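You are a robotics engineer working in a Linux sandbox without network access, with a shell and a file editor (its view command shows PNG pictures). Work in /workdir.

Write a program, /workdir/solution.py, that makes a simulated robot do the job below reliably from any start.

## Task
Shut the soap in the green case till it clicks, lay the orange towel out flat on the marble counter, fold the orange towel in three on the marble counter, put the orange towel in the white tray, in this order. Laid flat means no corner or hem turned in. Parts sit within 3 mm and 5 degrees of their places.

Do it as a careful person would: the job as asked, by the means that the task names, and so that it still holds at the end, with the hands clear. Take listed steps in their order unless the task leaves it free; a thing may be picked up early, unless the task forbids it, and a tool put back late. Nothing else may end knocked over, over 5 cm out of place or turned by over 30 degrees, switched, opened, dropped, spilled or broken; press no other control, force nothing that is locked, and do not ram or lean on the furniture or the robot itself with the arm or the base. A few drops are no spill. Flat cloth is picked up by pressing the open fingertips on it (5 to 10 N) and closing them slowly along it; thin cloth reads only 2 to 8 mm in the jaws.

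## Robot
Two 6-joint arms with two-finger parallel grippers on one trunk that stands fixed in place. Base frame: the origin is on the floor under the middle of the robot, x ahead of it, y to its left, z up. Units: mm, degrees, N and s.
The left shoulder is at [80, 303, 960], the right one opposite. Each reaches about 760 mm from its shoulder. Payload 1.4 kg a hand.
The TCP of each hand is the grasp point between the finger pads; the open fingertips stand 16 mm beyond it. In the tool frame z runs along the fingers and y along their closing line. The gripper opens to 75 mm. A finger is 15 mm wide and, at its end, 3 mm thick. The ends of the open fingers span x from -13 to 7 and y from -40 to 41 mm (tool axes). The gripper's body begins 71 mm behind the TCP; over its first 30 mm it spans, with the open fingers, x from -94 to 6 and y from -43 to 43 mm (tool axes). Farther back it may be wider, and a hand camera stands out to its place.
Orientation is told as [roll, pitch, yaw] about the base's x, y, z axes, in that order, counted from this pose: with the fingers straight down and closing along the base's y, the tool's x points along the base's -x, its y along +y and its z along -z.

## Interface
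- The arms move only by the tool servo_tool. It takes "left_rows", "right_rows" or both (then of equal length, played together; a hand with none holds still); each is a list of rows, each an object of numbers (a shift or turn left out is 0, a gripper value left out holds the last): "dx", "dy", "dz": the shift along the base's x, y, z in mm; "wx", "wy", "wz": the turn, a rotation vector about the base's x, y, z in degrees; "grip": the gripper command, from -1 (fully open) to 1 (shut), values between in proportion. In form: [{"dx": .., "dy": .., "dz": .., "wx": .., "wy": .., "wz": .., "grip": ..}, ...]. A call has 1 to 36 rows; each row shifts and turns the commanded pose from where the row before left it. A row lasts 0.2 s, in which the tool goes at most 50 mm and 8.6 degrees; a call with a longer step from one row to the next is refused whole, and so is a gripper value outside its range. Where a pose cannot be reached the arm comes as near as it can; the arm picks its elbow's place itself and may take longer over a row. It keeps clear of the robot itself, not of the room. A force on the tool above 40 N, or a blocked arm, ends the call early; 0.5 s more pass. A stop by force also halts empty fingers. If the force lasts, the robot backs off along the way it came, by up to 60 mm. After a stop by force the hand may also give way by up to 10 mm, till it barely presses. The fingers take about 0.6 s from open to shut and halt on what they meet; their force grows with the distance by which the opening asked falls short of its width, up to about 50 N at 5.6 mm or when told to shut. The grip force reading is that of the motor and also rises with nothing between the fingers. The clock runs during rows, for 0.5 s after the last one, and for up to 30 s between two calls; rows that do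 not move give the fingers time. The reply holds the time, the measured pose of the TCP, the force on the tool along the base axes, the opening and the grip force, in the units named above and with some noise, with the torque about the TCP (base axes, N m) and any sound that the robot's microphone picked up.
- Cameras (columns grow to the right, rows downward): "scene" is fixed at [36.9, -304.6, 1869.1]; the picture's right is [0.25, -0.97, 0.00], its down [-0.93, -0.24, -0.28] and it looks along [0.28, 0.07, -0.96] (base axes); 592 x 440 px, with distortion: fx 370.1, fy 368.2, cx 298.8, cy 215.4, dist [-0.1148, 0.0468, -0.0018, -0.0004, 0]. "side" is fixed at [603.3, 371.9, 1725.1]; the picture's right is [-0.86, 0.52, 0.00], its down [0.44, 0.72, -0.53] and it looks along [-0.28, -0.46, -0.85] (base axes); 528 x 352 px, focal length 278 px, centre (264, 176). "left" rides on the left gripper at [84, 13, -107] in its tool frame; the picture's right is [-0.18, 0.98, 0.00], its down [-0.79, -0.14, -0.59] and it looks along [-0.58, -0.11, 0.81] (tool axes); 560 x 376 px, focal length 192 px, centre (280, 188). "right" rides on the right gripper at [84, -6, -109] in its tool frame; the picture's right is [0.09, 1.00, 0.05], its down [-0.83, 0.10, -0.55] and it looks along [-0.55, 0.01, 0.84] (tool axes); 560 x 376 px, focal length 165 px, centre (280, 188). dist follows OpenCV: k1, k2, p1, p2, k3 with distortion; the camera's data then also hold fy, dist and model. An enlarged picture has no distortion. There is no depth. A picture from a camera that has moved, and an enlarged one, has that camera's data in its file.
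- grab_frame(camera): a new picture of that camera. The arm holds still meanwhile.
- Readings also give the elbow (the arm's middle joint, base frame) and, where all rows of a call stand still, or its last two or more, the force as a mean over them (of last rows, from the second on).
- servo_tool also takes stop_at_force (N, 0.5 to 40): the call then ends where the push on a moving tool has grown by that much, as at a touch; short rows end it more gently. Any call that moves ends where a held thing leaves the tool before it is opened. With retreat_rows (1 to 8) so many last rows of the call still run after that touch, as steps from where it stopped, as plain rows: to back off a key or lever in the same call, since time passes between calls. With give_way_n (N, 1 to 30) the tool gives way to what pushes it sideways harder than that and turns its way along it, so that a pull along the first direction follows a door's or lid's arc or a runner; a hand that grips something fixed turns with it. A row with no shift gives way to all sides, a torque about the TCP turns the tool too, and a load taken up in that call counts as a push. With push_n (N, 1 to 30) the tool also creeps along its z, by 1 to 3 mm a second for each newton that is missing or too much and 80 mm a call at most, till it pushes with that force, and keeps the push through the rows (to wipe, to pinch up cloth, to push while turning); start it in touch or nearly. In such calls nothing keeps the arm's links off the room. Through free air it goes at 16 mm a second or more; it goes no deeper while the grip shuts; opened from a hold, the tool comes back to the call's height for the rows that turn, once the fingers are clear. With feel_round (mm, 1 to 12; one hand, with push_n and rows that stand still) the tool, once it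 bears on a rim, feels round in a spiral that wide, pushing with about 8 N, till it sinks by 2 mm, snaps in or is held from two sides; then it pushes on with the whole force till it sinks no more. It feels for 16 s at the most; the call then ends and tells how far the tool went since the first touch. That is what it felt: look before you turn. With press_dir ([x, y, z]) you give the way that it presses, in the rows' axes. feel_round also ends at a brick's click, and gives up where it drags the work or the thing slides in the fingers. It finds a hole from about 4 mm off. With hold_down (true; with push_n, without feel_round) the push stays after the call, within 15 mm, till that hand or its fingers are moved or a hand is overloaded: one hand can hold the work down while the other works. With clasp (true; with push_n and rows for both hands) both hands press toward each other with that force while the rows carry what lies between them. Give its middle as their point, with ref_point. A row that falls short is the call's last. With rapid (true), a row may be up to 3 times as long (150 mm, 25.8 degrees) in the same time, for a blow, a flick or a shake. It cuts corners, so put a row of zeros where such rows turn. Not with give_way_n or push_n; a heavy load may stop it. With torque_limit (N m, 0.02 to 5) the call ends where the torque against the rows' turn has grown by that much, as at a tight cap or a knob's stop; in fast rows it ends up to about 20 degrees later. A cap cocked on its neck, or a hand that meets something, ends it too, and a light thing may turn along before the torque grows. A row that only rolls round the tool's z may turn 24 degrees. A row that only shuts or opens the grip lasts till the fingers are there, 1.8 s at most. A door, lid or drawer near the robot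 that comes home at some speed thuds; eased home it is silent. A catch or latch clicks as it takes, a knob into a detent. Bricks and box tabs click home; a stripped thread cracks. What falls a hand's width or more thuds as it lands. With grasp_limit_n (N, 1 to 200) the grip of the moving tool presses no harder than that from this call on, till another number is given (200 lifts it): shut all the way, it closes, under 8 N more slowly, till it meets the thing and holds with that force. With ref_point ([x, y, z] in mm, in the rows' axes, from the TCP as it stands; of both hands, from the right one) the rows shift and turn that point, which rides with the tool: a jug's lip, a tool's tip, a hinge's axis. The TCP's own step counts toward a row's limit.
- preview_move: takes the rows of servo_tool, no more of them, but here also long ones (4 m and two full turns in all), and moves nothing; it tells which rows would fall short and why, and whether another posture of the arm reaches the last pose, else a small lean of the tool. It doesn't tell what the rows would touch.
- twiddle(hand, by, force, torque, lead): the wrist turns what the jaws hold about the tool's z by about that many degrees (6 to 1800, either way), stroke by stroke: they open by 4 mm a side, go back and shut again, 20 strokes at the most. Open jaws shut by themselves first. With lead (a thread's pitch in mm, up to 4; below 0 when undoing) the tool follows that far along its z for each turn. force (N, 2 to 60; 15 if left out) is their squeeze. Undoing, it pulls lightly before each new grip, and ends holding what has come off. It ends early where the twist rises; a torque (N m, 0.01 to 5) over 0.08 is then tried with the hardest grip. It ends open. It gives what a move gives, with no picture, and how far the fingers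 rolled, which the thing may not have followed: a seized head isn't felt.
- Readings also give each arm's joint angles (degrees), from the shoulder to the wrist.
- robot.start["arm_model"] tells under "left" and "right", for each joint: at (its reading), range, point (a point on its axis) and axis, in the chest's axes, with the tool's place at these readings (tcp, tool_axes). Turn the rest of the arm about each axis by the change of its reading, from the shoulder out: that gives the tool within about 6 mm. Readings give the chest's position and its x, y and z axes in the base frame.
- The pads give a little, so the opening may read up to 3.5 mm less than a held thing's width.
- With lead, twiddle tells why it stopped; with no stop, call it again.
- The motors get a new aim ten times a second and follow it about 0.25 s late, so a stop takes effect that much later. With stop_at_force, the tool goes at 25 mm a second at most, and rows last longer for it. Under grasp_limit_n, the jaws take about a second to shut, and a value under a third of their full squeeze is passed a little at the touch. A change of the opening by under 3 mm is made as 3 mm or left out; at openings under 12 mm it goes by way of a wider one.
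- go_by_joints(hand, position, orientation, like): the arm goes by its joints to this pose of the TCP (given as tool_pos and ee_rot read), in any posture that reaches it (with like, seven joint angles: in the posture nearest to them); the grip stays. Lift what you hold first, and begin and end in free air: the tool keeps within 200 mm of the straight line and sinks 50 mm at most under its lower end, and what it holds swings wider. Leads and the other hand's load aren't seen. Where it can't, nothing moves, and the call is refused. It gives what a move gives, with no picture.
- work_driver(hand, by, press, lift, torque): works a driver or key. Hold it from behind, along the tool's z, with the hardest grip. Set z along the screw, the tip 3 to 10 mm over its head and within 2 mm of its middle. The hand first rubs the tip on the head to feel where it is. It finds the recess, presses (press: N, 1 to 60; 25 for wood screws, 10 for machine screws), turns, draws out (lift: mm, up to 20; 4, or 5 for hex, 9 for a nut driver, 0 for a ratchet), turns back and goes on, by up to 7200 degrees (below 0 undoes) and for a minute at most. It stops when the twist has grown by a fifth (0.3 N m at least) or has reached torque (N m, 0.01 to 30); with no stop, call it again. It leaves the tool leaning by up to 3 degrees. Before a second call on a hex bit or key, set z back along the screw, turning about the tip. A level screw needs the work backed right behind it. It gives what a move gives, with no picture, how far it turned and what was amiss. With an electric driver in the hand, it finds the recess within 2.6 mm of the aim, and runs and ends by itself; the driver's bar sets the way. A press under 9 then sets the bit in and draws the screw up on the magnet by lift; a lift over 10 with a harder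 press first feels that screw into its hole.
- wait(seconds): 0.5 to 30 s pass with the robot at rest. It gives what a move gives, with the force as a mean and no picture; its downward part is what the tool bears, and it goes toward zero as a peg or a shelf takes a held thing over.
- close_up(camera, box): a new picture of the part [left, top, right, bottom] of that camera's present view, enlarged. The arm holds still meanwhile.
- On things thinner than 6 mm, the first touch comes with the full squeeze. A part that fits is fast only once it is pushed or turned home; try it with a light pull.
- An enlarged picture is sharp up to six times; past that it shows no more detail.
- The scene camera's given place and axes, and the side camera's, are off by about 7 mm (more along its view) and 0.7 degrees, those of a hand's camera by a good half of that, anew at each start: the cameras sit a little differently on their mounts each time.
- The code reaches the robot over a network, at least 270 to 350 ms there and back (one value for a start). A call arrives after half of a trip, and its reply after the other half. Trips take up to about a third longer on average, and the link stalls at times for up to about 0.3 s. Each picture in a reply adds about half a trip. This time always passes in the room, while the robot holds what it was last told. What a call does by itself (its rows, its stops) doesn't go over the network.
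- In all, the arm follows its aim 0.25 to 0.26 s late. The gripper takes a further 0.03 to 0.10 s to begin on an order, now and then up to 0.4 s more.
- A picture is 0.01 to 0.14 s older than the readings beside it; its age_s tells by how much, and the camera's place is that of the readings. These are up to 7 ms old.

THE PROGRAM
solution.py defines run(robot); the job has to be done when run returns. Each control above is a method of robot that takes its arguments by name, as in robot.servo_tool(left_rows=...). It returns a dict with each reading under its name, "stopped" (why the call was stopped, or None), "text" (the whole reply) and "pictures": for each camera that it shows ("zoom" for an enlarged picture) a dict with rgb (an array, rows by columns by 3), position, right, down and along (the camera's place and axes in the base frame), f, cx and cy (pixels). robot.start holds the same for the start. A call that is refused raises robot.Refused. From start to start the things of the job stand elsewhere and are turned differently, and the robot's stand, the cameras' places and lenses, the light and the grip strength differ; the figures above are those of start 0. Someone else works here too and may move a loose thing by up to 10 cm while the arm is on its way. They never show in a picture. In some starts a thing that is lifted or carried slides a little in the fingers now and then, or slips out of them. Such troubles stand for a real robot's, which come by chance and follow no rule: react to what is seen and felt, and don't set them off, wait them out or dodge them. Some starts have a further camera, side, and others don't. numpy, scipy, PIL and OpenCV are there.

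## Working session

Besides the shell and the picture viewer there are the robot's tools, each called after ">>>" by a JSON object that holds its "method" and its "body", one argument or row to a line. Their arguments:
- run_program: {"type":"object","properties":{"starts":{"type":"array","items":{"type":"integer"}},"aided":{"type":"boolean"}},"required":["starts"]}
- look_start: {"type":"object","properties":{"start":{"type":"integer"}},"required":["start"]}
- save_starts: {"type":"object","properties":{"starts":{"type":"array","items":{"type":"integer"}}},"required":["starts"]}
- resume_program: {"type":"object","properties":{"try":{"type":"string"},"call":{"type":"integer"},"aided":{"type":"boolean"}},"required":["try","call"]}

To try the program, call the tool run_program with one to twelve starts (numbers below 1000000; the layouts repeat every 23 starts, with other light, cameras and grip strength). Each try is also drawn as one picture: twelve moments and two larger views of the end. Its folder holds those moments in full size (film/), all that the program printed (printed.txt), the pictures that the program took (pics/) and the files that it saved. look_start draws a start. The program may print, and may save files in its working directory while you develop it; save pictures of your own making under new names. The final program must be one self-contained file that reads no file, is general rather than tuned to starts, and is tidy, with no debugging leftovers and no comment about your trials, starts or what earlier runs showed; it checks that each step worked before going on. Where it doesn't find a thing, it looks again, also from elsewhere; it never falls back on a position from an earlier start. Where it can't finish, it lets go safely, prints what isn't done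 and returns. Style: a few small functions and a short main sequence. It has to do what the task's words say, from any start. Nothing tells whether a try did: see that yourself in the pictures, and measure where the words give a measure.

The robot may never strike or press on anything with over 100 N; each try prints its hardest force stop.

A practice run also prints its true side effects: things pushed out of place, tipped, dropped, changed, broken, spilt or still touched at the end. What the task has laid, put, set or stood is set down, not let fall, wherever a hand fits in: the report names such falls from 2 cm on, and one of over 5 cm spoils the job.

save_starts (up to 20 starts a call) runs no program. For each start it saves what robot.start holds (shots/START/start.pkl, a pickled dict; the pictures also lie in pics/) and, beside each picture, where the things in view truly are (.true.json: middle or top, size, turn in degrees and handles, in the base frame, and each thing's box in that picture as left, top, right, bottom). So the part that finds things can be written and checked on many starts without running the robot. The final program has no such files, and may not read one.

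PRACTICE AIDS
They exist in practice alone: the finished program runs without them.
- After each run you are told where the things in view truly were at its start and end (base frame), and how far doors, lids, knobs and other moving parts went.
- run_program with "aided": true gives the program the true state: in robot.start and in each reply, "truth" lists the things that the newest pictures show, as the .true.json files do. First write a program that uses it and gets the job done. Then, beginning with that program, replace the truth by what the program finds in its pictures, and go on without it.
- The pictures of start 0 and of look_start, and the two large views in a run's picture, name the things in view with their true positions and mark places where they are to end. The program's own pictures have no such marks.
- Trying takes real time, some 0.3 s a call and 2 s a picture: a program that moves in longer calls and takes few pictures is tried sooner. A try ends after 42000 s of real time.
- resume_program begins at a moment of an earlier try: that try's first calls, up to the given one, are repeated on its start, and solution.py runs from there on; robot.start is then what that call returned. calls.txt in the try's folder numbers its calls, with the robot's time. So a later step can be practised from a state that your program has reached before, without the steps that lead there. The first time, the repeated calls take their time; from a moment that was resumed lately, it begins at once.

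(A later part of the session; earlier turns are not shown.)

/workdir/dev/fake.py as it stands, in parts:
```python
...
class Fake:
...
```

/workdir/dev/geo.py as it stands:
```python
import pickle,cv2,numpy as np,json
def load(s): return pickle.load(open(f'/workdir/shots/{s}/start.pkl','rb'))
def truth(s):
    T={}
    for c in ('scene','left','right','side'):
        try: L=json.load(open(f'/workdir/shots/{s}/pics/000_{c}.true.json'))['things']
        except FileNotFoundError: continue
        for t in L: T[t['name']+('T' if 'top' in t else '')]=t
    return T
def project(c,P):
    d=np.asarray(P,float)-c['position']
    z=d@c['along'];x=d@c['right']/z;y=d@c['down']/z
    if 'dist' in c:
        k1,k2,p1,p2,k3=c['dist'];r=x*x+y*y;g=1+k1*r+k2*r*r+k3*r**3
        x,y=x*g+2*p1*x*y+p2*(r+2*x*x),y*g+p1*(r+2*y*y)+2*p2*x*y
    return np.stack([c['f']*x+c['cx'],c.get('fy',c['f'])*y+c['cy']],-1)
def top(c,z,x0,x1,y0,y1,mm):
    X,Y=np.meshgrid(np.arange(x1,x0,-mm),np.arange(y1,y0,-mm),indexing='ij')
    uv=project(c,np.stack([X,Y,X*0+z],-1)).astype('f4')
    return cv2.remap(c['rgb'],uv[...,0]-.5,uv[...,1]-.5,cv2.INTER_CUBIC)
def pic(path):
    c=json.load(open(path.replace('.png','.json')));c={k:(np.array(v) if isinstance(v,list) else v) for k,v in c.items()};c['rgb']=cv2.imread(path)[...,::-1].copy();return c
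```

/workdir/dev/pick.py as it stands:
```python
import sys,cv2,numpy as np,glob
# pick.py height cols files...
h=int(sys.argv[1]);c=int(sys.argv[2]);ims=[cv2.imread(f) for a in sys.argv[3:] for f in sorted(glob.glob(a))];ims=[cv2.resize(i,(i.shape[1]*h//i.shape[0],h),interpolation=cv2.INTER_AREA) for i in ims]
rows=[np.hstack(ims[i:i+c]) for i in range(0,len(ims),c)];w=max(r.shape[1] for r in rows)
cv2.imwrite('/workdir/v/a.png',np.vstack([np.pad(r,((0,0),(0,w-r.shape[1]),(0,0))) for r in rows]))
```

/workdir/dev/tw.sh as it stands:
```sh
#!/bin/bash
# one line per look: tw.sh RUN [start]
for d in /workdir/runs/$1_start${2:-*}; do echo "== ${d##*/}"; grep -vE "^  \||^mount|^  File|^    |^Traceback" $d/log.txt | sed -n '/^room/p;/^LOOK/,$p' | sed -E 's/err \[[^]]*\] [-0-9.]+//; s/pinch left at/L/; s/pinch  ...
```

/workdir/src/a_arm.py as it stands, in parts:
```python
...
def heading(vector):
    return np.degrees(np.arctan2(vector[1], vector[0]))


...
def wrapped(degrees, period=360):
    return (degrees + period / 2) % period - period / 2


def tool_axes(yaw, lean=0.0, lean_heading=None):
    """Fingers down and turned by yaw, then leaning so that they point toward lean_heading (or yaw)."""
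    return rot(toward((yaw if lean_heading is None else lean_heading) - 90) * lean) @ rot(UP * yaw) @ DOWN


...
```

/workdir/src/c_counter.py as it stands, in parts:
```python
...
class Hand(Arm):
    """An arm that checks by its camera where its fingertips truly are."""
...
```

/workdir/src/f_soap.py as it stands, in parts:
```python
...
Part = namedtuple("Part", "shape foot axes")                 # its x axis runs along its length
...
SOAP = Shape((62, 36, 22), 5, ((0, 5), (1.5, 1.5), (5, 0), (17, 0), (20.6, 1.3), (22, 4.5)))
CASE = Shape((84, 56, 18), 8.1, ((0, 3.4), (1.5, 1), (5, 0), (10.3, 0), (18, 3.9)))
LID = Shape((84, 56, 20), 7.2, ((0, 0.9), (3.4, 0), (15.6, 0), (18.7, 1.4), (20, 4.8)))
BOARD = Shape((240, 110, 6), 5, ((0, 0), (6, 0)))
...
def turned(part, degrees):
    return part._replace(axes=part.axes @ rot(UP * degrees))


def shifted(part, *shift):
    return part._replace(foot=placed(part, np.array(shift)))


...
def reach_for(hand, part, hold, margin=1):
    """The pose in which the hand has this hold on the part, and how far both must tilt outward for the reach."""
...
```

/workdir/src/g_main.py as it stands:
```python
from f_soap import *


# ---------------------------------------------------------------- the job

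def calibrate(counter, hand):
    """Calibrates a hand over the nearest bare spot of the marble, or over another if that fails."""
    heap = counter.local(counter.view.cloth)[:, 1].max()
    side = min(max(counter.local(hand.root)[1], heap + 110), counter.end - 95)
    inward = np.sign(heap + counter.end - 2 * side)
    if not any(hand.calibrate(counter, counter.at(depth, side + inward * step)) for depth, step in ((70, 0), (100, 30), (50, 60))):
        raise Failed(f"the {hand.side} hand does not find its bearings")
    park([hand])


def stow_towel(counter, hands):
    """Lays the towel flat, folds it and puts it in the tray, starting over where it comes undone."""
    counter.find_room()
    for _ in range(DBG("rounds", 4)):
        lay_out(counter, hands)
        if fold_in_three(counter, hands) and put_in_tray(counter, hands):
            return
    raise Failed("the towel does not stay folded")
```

View /workdir/v/a.png

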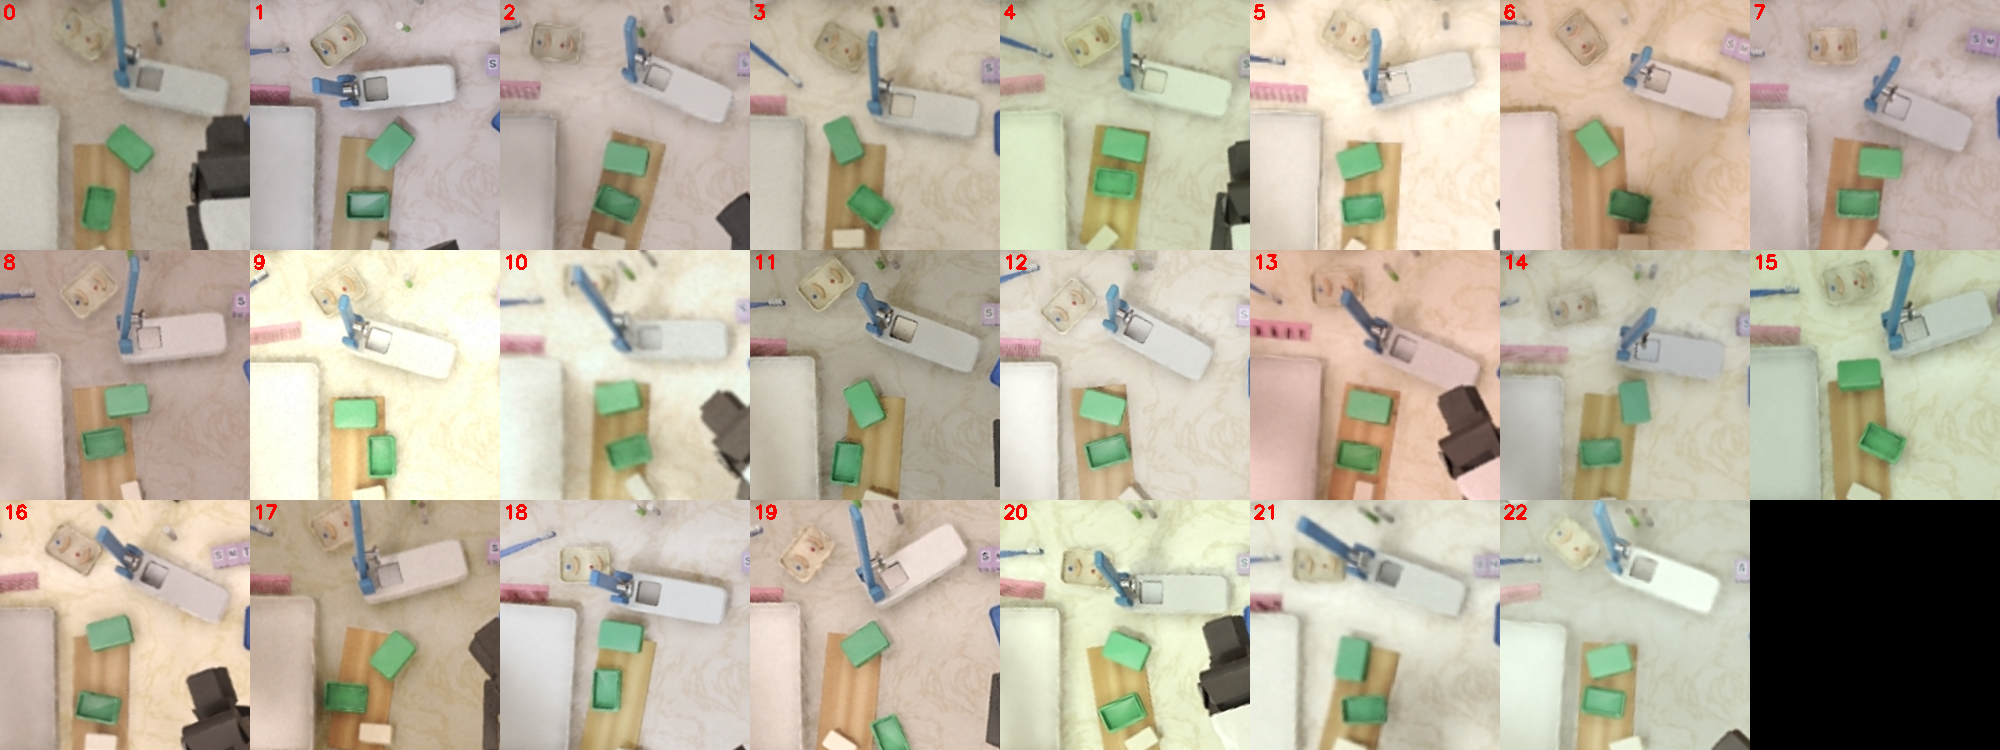

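```bash
cd /workdir && for d in runs/04[2-8]_* runs/053_*; do grep -B2 -A3 squeezed $d/log.txt | grep -oE "(down|squeezed|pushed|[0-9]+|'\}) +(lid|cake| lid) +\[[^]]*\]" | sed -E 's/ +lid +//; s/ +/ /g; s/\[ /[/;s/\. / /g' | tr '\n' ' ' | sed "s|^|${d#runs/} |; s/$/\n/"; done; sed '/^LOOK/,$d' runs/053_start27/log.txt | grep -v '^$' | awk '/^  \|/{next}{print}' | sed -E 's/ +/ /g; s/\.0\b//g; s/\[ /[/g; s/\. / /g; s/,//g' | grep -vE "down cake" | cut -c1-200 | head -50
```

```text
043_start19 squeezed[-9.1 -5.8 17 ] pushed[-11.5 -8.7 19 ] 30[-11.2 -11 21 ] squeezed[-7.3 0.1 16 ] pushed[0.3 1 14 ] '}[0 0 13.] 
045_start11 squeezed[0 0 14.] pushed[0 0 14.] '}[0 0 13.] 
046_start2 down[1.3 -0.6 23 ] down[1.5 1.6 19 ] squeezed[-0.9 -0.3 14 ] pushed[0 0 14.] '}[0 0 13.] 
046_start6 down[-0 -0 29.] down[-2.3 1.7 19 ] squeezed[-3 -0.5 19 ] pushed[0.7 2.1 16 ] '}[-0 -0 13.] 
047_start26 down[-1.2 0.7 25 ] down[0.3 -1 20 ] squeezed[0.3 -1 15 ] pushed[0 0 15.] '}[0 0 13.] 
048_start27 down[-4 -1.1 28 ] down[-2.6 -1.5 19 ] squeezed[-4.5 -0.3 16 ] pushed[-4.5 -0.3 16 ] 30[-3.6 0.2 16 ] 
048_start40 down[-4.4 0.8 30 ] down[-4.4 0.8 19 ] squeezed[-6 -0.7 15 ] pushed[-0 -0 14.] '}[-0 -0 13.] 
048_start45 down[-5.3 -0.7 28 ] down[-4.5 -0.2 19 ] squeezed[-4.5 -0.1 16 ] pushed[0.5 -0.9 14 ] '}[-0 -0 13.] 
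053_start13 down[1 0.1 24 ] down[1.1 -0.9 19 ] squeezed[0 0 14.] pushed[0 0 14.] '}[0 0 14.] 
053_start27 down[0.5 -0.9 26 ] down[-0.4 -1.4 19 ] squeezed[-0 -0 14.] pushed[-0 -0 14.] '}[-0 -0 13.] 
053_start3 down[-0.6 0.8 24 ] down[3.6 0.1 21 ] squeezed[5 -0.1 16 ] pushed[10.8 0.4 15 ] 30[12.8 -0.4 15 ] 
053_start7 down[-2 -0.2 24 ] down[-3 -0.3 21 ] squeezed[-4 -0.3 16 ] pushed[0.1 -1 15 ] '}[0 0 13.] 
mount [-4.7 -2.9 4.7] touch -1.5 -0.39
mount [-6.9 -3.8 3.7] touch 2.2 -0.09
room -15 -245 253 robot [-374.7 52.4 -765 ]
 case 0 -1 -1% t0 98; pinch left at [191 36.] yaw -3 lean 30 err [2.7 -0.6 2.4] 4 slid case ([537 51 779] 24 0) [643 37 780] 173
take 4 left -25
 soap -1 -0 -1% t0 100;w 35.3
 free cake [0.9 1.8 6 ] -1 0 
 case 1 2 0% t0 100; soap 1 3 0% t0 100;seen [0.5 1.5 4.2]
take 4 left -25
 case 1 1 0% t0 94;w 55.3
 case -1 1 -1% t1 83; free cake [1.2 1.9 6 ] -1 0 
 case 1 -1 0% t0 100; soap 1 3 0% t6 98;seen [0.4 4.7 4.2]
 lid 12 -1 1% t1 90; pinch left at [268 28.] yaw 53 lean 35 err [5.6 -1.9 4.6] 4 slid cake [0.4 1.4 6 ] -1 0 case ([480 54 779] 60 0) [574 37 780] 174
 case 1 -1 0% t0 100; soap 1 2 0% t12 99;seen [0.2 5.3 4.4]
 lid -2 1 0% t0 100; pinch left at [201 21.] yaw -6 lean 35 err [2.2 -1.3 4.3] 3 slid cake [1.2 1.9 6 ] -1 0 case ([480 54 779] 60 0) [578 42 780] 178
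 case -1 -1 0% t0 100; soap -0 2 0% t12 99;seen [0.2 5.3 4.4]
 lid -1 1 0% t0 100; pinch left at [208 26.] yaw -3 lean 35 err [2.9 -3.7 2.6] 3 slid cake [1.2 1.9 6 ] -1 0 case ([480 54 779] 60 0) [573 49 780] 179
 case 1 -1 0% t0 100; soap 1 3 0% t9 99;seen [0.1 5.1 4.3]
 lid 1 -1 0% t0 100; pinch left at [203 33.] yaw 0 lean 35 err [3.2 -2.3 3.7] 3.9 slid cake [1.2 1.9 6 ] -1 0 case ([480 54 779] 60 0) [570 48 780] 179
 case 1 -1 0% t0 100; soap 1 3 0% t9 99;seen [0 5.1 4.4]
 lid 1 0 0% t0 100; pinch left at [202 33.] yaw 0 lean 35 err [3.1 -1.9 4 ] 3.5 slid cake [1.2 1.9 6 ] -1 0 case ([480 54 779] 60 0) [575 49 780] -178
 case 1 -1 0% t0 100; soap 1 3 0% t5 95;seen [0.5 4.6 4.1]
 lid 1 -0 0% t0 100; pinch left at [205 33.] yaw 3 lean 35 err [3.8 -0.8 3.6] 4.3 slid cake [1.2 1.9 6 ] -1 0 case ([480 54 779] 60 0) [571 48 780] -178
 case 1 -1 0% t0 100; soap 1 2 0% t12 99;seen [0.3 5.3 4.4]
 lid 1 -1 0% t0 100; pinch left at [202 33.] yaw 0 lean 35 err [3.9 -2.1 3.5] 3.6 slid cake [0.4 1.4 6 ] -1 0 case ([481 54 779] 60 0) [574 49 780] -173
 case 1 -1 0% t0 100; soap 1 2 0% t12 99;seen [0.2 5.3 4.4]
 lid 1 -1 0% t0 100; pinch left at [205 33.] yaw 6 lean 35 err [2.4 -2.4 3.2] 3 slid cake [-0.1 2.2 6 ] -1 0 case ([481 54 779] 60 0) [573 49 780] -170
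 case 1 -0 0% t0 100; soap 2 3 0% t9 99;seen [0.2 5.1 4.4]
 lid -0 0 0% t6 98; pinch left at [203 36.] yaw 53 lean 18 err [2.2 0.1 3.2] 1.9 slid cake [0.4 1.4 6 ] -1 0 case ([481 54 779] 60 0) [579 48 780] -170
 case 1 -1 0% t0 100; soap 2 2 0% t11 99;seen [0.3 5.3 4.4]
 lid 1 -0 0% t0 100; pinch left at [206 33.] yaw 9 lean 35 err [3.5 -3.2 3.7] 3.8 slid cake [0.4 1.4 6 ] -1 0 case ([481 54 779] 60 0) [572 50 780] -169
 case -2 -1 0% t0 100; soap -1 3 0% t7 98;seen [0.2 4.9 4.2]
take 11 left -30
 lid 1 -1 0% t0 100;w 56.3
 lid -0 -2 -2% t4 98; case -2 -1 -6% t0 100; case 0 -0 -1% t0 100; down lid [-0.9 -0.5 55 ] 0 1 
 case -1 -0 0% t0 100; down lid [0.5 -0.9 26 ] -1 1 
 down lid [-0.4 -1.4 19 ] 0 1 
 squeezed lid [-0 -0 14.] 0 0 case ([483 53 779] 60 0)
 free lid [-0 -0 14.] 0 0 
 pushed lid [-0 -0 14.] 0 0 case ([489 49 779] 59 0)
 18 {'heard': 'snap'} lid [-0 -0 13.] 0 0 
```

```bash
cd /workdir/dev && cat > t44.py <<'E'
from fake import *
import f_soap,dbg
R=Fake(5,None);H=Hand(R,'left'),Hand(R,'right')
def parts(s):
    T=truth(s);P=lambda n,sh:Part(sh,np.array(T[n]['centre'])-UP*sh.size[2]/2,rot(UP*wrapped(T[n]['yaw']+(90 if T[n]['size'][1]>T[n]['size'][0] else 0),180)))
    for k in (s+23,s+46,s-23,s-46):
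        if 'soap board' not in T and 0<=k<60 and 'soap board' in truth(k): T['soap board']=truth(k)['soap board']
    c=dbg.CF(T)
    b=P('soap board',BOARD) if 'soap board' in T else Part(BOARD,c(0,-20,0),c.R)
    return c,b,P('small soap cake',SOAP),P('green soap case',CASE),P('soap case lid',LID)
def tilt(p,leans=range(-10,31,5)): return [min(reach_for(h,turned(p,t),(UP*7,tool_axes(0,l)),3)[2] for t in(0,180) for l in leans) for h in H]
if __name__=='__main__':
  for s in list(range(23))+[27,38,50]:
    c,b,so,ca,li=parts(s);at=lambda p,x:p._replace(foot=shifted(b,x,0,6).foot)
    if max(min(tilt(p)) for p in(so,ca,li))>0: print(s,(c.inv([60,0,765])+[157,0,0])[:2].round(),'soap',tilt(so),'case',tilt(ca),tilt(at(ca,14)),tilt(at(ca,-76)),'lid',tilt(li),tilt(at(li,19)))
E
python t44.py
```

```text
4 [-218.  -23.] soap [0, 0] case [0, 0] [0, 0] [0, 0] lid [3, 3] [0, 0]
12 [-298. -137.] soap [0, 0] case [0, 15] [0, 15] [0, 9] lid [6, 15] [0, 15]
15 [-368.  -77.] soap [0, 0] case [15, 9] [9, 3] [0, 0] lid [15, 15] [0, 12]
18 [-273. -250.] soap [0, 0] case [0, 15] [0, 15] [0, 15] lid [15, 15] [0, 15]
22 [-302. -320.] soap [0, 15] case [0, 15] [0, 15] [0, 15] lid [12, 15] [0, 15]
27 [-318.  -21.] soap [0, 3] case [6, 12] [6, 15] [0, 0] lid [15, 15] [9, 12]
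38 [-318.  -27.] soap [0, 0] case [9, 0] [9, 3] [0, 0] lid [15, 15] [0, 12]
```

```bash
cd /workdir/dev && cat > t45.py <<'E'
from t44 import *
for l in range(23):
    print(l,*[(dbg.CF(truth(s)).inv([60,0,765])+[157,0,0])[:2].round().astype(int) for s in range(l,60,23)],end=' | ')
print()
for s in (4,27,50,15,38):
    c,b,so,ca,li=parts(s);print(s,*[(c.inv(p.foot)[:2].round(),round(wrapped(heading(p.axes[:,0])-c.yaw,180))) for p in(b,so,ca,li)])
E
python t45.py | sed 's/array//g'
```

```text
0 [-278    5] [-278    5] [-278    5] | 1 [-200 -109] [-200 -210] [-300 -110] | 2 [-212 -245] [-312 -245] [-363 -195] | 3 [-174   23] [-374 -177] [-174   23] | 4 [-218  -23] [-318  -21] [-168  -72] | 5 [-261 -159] [-261 -159] [-261 -159] | 6 [-322 -198] [-321  -48] [-322 -198] | 7 [-239 -166] [-291   83] [-190 -116] | 8 [-279 -167] [-229 -117] [-279 -167] | 9 [-215  -81] [-215  -81] [-215  -81] | 10 [-224 -409] [-224 -409] [-224 -409] | 11 [-170 -154] [-170 -154] [-170 -154] | 12 [-298 -137] [-248 -188] [-348 -186] | 13 [-214 -212] [-263 -161] [-263 -161] | 14 [-248 -174] [-245 -180] | 15 [-368  -77] [-318  -27] | 16 [-176 -147] [-176 -147] | 17 [-223 -240] [-423 -141] | 18 [-273 -250] [-323 -300] | 19 [-232 -116] [-182 -165] | 20 [-168 -137] [-168 -137] | 21 [-207 -604] [-259 -254] | 22 [-302 -320] [-352 -120] | 
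4 (([ 29., -25.]), -8) (([-83.,  -3.]), -41) (([ 33., -28.]), 82) (([108., -47.]), 77)
27 (([ 29., -24.]), -8) (([-83.,  -2.]), -41) (([ 34., -27.]), 82) (([109., -46.]), 77)
50 (([ 29., -24.]), -8) (([-83.,  -2.]), -41) (([ 34., -27.]), 82) (([109., -46.]), 77)
15 (([-53., -50.]), 4) (([-115.,  -10.]), 64) (([-10., -47.]), 65) (([123.,  -1.]), -86)
38 (([-3., -1.]), 4) (([-116.,  -11.]), 64) (([-10., -47.]), 65) (([122.,  -2.]), -86)
```

```bash
cd /workdir && sed -n '/^LOOK/,$p' runs/053_start27/log.txt | grep -E "pinch right|stopped" | cut -c1-330 | sed -E 's/right hand out of reach, approached as far as the arm can//; s/the arm can.t take that pose from this posture/X/g' ; grep -lE "out of reach" runs/0[3-5]*/log.txt; python - <<'E'
s=open('/workdir/runs/053_start27/short.txt').read()
import re,numpy as np
np.set_printoptions(suppress=True,precision=1,linewidth=200)
for m in re.finditer(r"(right_tool_pos[^\n]*\n[^\n]*).*?(\{'right_rows.*?\]\})",s,re.S):
    r=eval(m.group(2))['right_rows'];print(m.group(1),len(r));print(np.array([[x.get(k,0) for k in('dx','dy','dz','wx','wy','wz')] for x in r[:2]+r[-3:]]))
E
```

```text
  pinch right at [  92. -450.] yaw -109 lean 0 err [ 1.7 -0.9 13.3] 8.1 c0 42 w 0.0
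stopped:  [": row 1 (row 1: X; short by 0.0 mm and 6.0 degrees)"]
  pinch right at [ 110. -456.] yaw -108 lean 0 err [ 6.3 -1.6 10.9] 6.7 c0 43 w 5.2
stopped:  [": row 1 (row 1: X; short by 26.0 mm and 5.0 degrees)"]
stopped:  [": row 1 (row 1: X; short by 26.0 mm and 5.0 degrees)"]
ns   pinch right at [  64. -678.] yaw -80 lean 30 err [ 6.3 -6.5 14. ] 6.4 c0 21 w 5.6
ns   pinch right at [  24. -336.] yaw -117 lean 0 err [-1.  -0.   3.5] 5.3 c1 27 w 3.5
ns   pinch right at [  23. -390.] yaw -125 lean 0 err [-1.4  1.2  3.5] 6.5 c1 27 w 4.2
ns   pinch right at [ 210. -401.] yaw -9 lean 25 err [ 6.9 -2.4  7. ] 6.8 c2 33 w 4.2
stopped:  [": row 18 (row 18: X; short by 11.0 mm and 3.0 degrees)"]
stopped:  [": row 18 (row 18: X; short by 11.0 mm and 3.0 degrees)"]
stopped:  [': row 24 (row 24: joint 4 at its end (1 is at the shoulder); short by 9.0 mm and 3.0 degrees)']
stopped:  [': row 24 (row 24: joint 4 at its end (1 is at the shoulder); short by 9.0 mm and 3.0 degrees)']
ns   pinch right at [  54. -574.] yaw 43 lean 2 err [-2.4  1.   2.8] 3.4 c3 25 w 8.8
  pinch right at [ 168. -284.] yaw 112 lean 1 err [-0.1 -1.7  6.7] 5.4 c0 55 w 10.8
  pinch right at [ 181. -347.] yaw 105 lean 0 err [-1.4 -1.2  2.2] 6.5 c3 27 w 4.9
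  pinch right at [ 121. -450.] yaw -67 lean 5 err [-5.9  3.3  1.4] 9.1 c1 34 w 7.3
  pinch right at [  69. -183.] yaw -15 lean 0 err [1.6 1.  3.3] 5.8 c0 34 w 4.5
  pinch right at [ 135. -406.] yaw -52 lean 5 err [-8.4  2.1  3.8] 9.9 c2 41 w 6.6
  pinch right at [  81. -220.] yaw 0 lean 0 err [0.9 0.9 3.5] 7.3 c3 33 w 5.6
ns   pinch right at [  65. -410.] yaw -125 lean 0 err [-5.4  1.6  2.3] 11.3 c2 18 w 5.9
runs/039_start26/log.txt
runs/041_start26/log.txt
runs/053_start27/log.txt
runs/053_start7/log.txt
right_tool_pos: [532.8, -460.1, 801.6]
right_ee_rot: [7.1, 2.3, -107.4] 1
[[0 0 0 0 0 0]
 [0 0 0 0 0 0]]
right_tool_pos: [511.8, -549.7, 1236.2]
right_ee_rot: [-43.7, -50.6, 28.2] 16
[[  1.6  16.4 -22.    3.1   4.2  -0.1]
 [  1.6  16.4 -22.    3.1   4.2  -0.1]
 [ -6.8  27.8 -33.2   1.3   5.2   0.1]
 [ -2.3  28.3 -33.    1.4   4.1   0.1]
 [ -2.4  28.2 -33.1   1.4   4.1   0.1]]
right_tool_pos: [521.9, -549.9, 1217.3]
right_ee_rot: [48.5, 10.9, -127.1] 18
[[-5.1 -9.  11.8  4.2 -1.9 -6.7]
 [-6.6 -9.  12.8  3.8  0.5 -6.1]
 [-5.9 -8.3 16.5  3.3 -3.1 -5.3]
 [-5.9 -8.3 16.5  3.3 -3.2 -5.2]
 [-5.8 -8.3 16.4  3.2 -3.4 -5.2]]
right_tool_pos: [391.9, -624.8, 961.3]
right_ee_rot: [-3.2, -2.9, 43.7] 32
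[[  9.9  -9.   -1.2   0.3  -0.    5.5]
 [  9.9  -9.   -1.2   0.3  -0.    5.5]
 [ 14.5   8.1  -6.7  -0.2   0.    5.1]
 [ -1.1  -1.4 -40.4   0.5   0.7  -0.2]
 [ -1.4  -1.3 -35.2   0.4   0.6  -0.2]]
```

```bash
cd /workdir && python dev/pick.py 380 4 runs/053_start3/d6{3,4}.png $(ls runs/053_start7/d*.png | tail -1) $(ls runs/053_start13/d*.png | tail -1); for s in 3 7 13; do CO=1 W=330 dev/tw.sh 053 $s | tail -5; done
```

```text
d61 1083s 0.43 243x167 g19 r0.24 0.42 [[19 -244 17] [38 -346 0] [279 -333 7] [159 -429 -1]] R [143 -397] y-31 l0 c3 36 w 4.3 
d62 1109s 0.38 254x138 g7 r0.11 0.36 [[38 -235 14] [39 -347 0] [279 -333 5] [283 -247 9]] tray [180.6 189.5 25 ] 2 0.039 R [70 -286] y92 l0 c0 60 w 11.7 tray [180.5 187 25 ] 2 0.026 
d63 1152s 0.36 235x141 g12 r0.23 0.33 [[67 243 18] [60 135 3] [291 181 2] [250 271 20]] ns L [83 189] y-76 l0 c0 57 w 13.7 tray [180.3 177 25 ] 2 0.024 
d64 1193s 0.35 227x143 g12 r0.35 0.33 [[92 257 17] [62 153 4] [280 101 3] [297 198 13]] 

d32 713s 0.72 251x266 g9 r0.14 0.69 [[241 -331 2] [259 -159 12] [20 -198 12] [2 -328 1]] ns R [24 -315] y2 l0 c3 26 w 4.2 
d33 741s 0.44 253x166 g20 r0.20 0.42 [[139 -265 2] [258 -160 12] [18 -193 11] [-10 -93 29]] R [147 -243] y-33 l0 c0 24 w 3.8 stopped: ['right hand out of reach approached as far as the arm can: row 3 (row 3: joint 4 at its end (1 is at the shoulder); short by 14 mm and 1 degrees)'] stopped: ['right hand out of reach approached a
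d34 770s 0.38 256x139 g12 r0.20 0.37 [[250 -91 22] [258 -159 13] [25 -190 13] [12 -82 30]] tray [171.3 339.3 25 ] -1.5 0.032 L [64 -133] y-93 l15 c2 69 w 12.6 tray [173.8 339.3 25 ] -1.5 0.023 
d35 810s 0.37 248x138 g8 r0.17 0.35 [[256 402 22] [271 313 10] [49 265 12] [23 381 24]] 

d26 459s 0.69 248x259 g5 r0.43 0.66 [[227 -104 10] [210 -276 -3] [-34 -263 -10] [-12 -134 1]] ns R [12 -251] y11 l0 c2 48 w 6.6 
d27 485s 0.42 234x168 g41 r0.22 0.42 [[226 -104 9] [81 -220 -3] [-61 -44 -1] [-11 -140 1]] R [90 -195] y-36 l0 c1 27 w 8.6 
d28 512s 0.37 258x133 g7 r0.11 0.36 [[228 -105 5] [223 -30 21] [-19 -18 15] [-8 -135 7]] tray [174.5 395 25 ] 1 0.042 L [38 -83] y-85 l0 c3 70 w 9 tray [174.5 395 25 ] 1 0.023 
d29 549s 0.34 236x135 g11 r0.18 0.33 [[281 334 1] [282 437 17] [64 465 16] [56 353 5]] 
```

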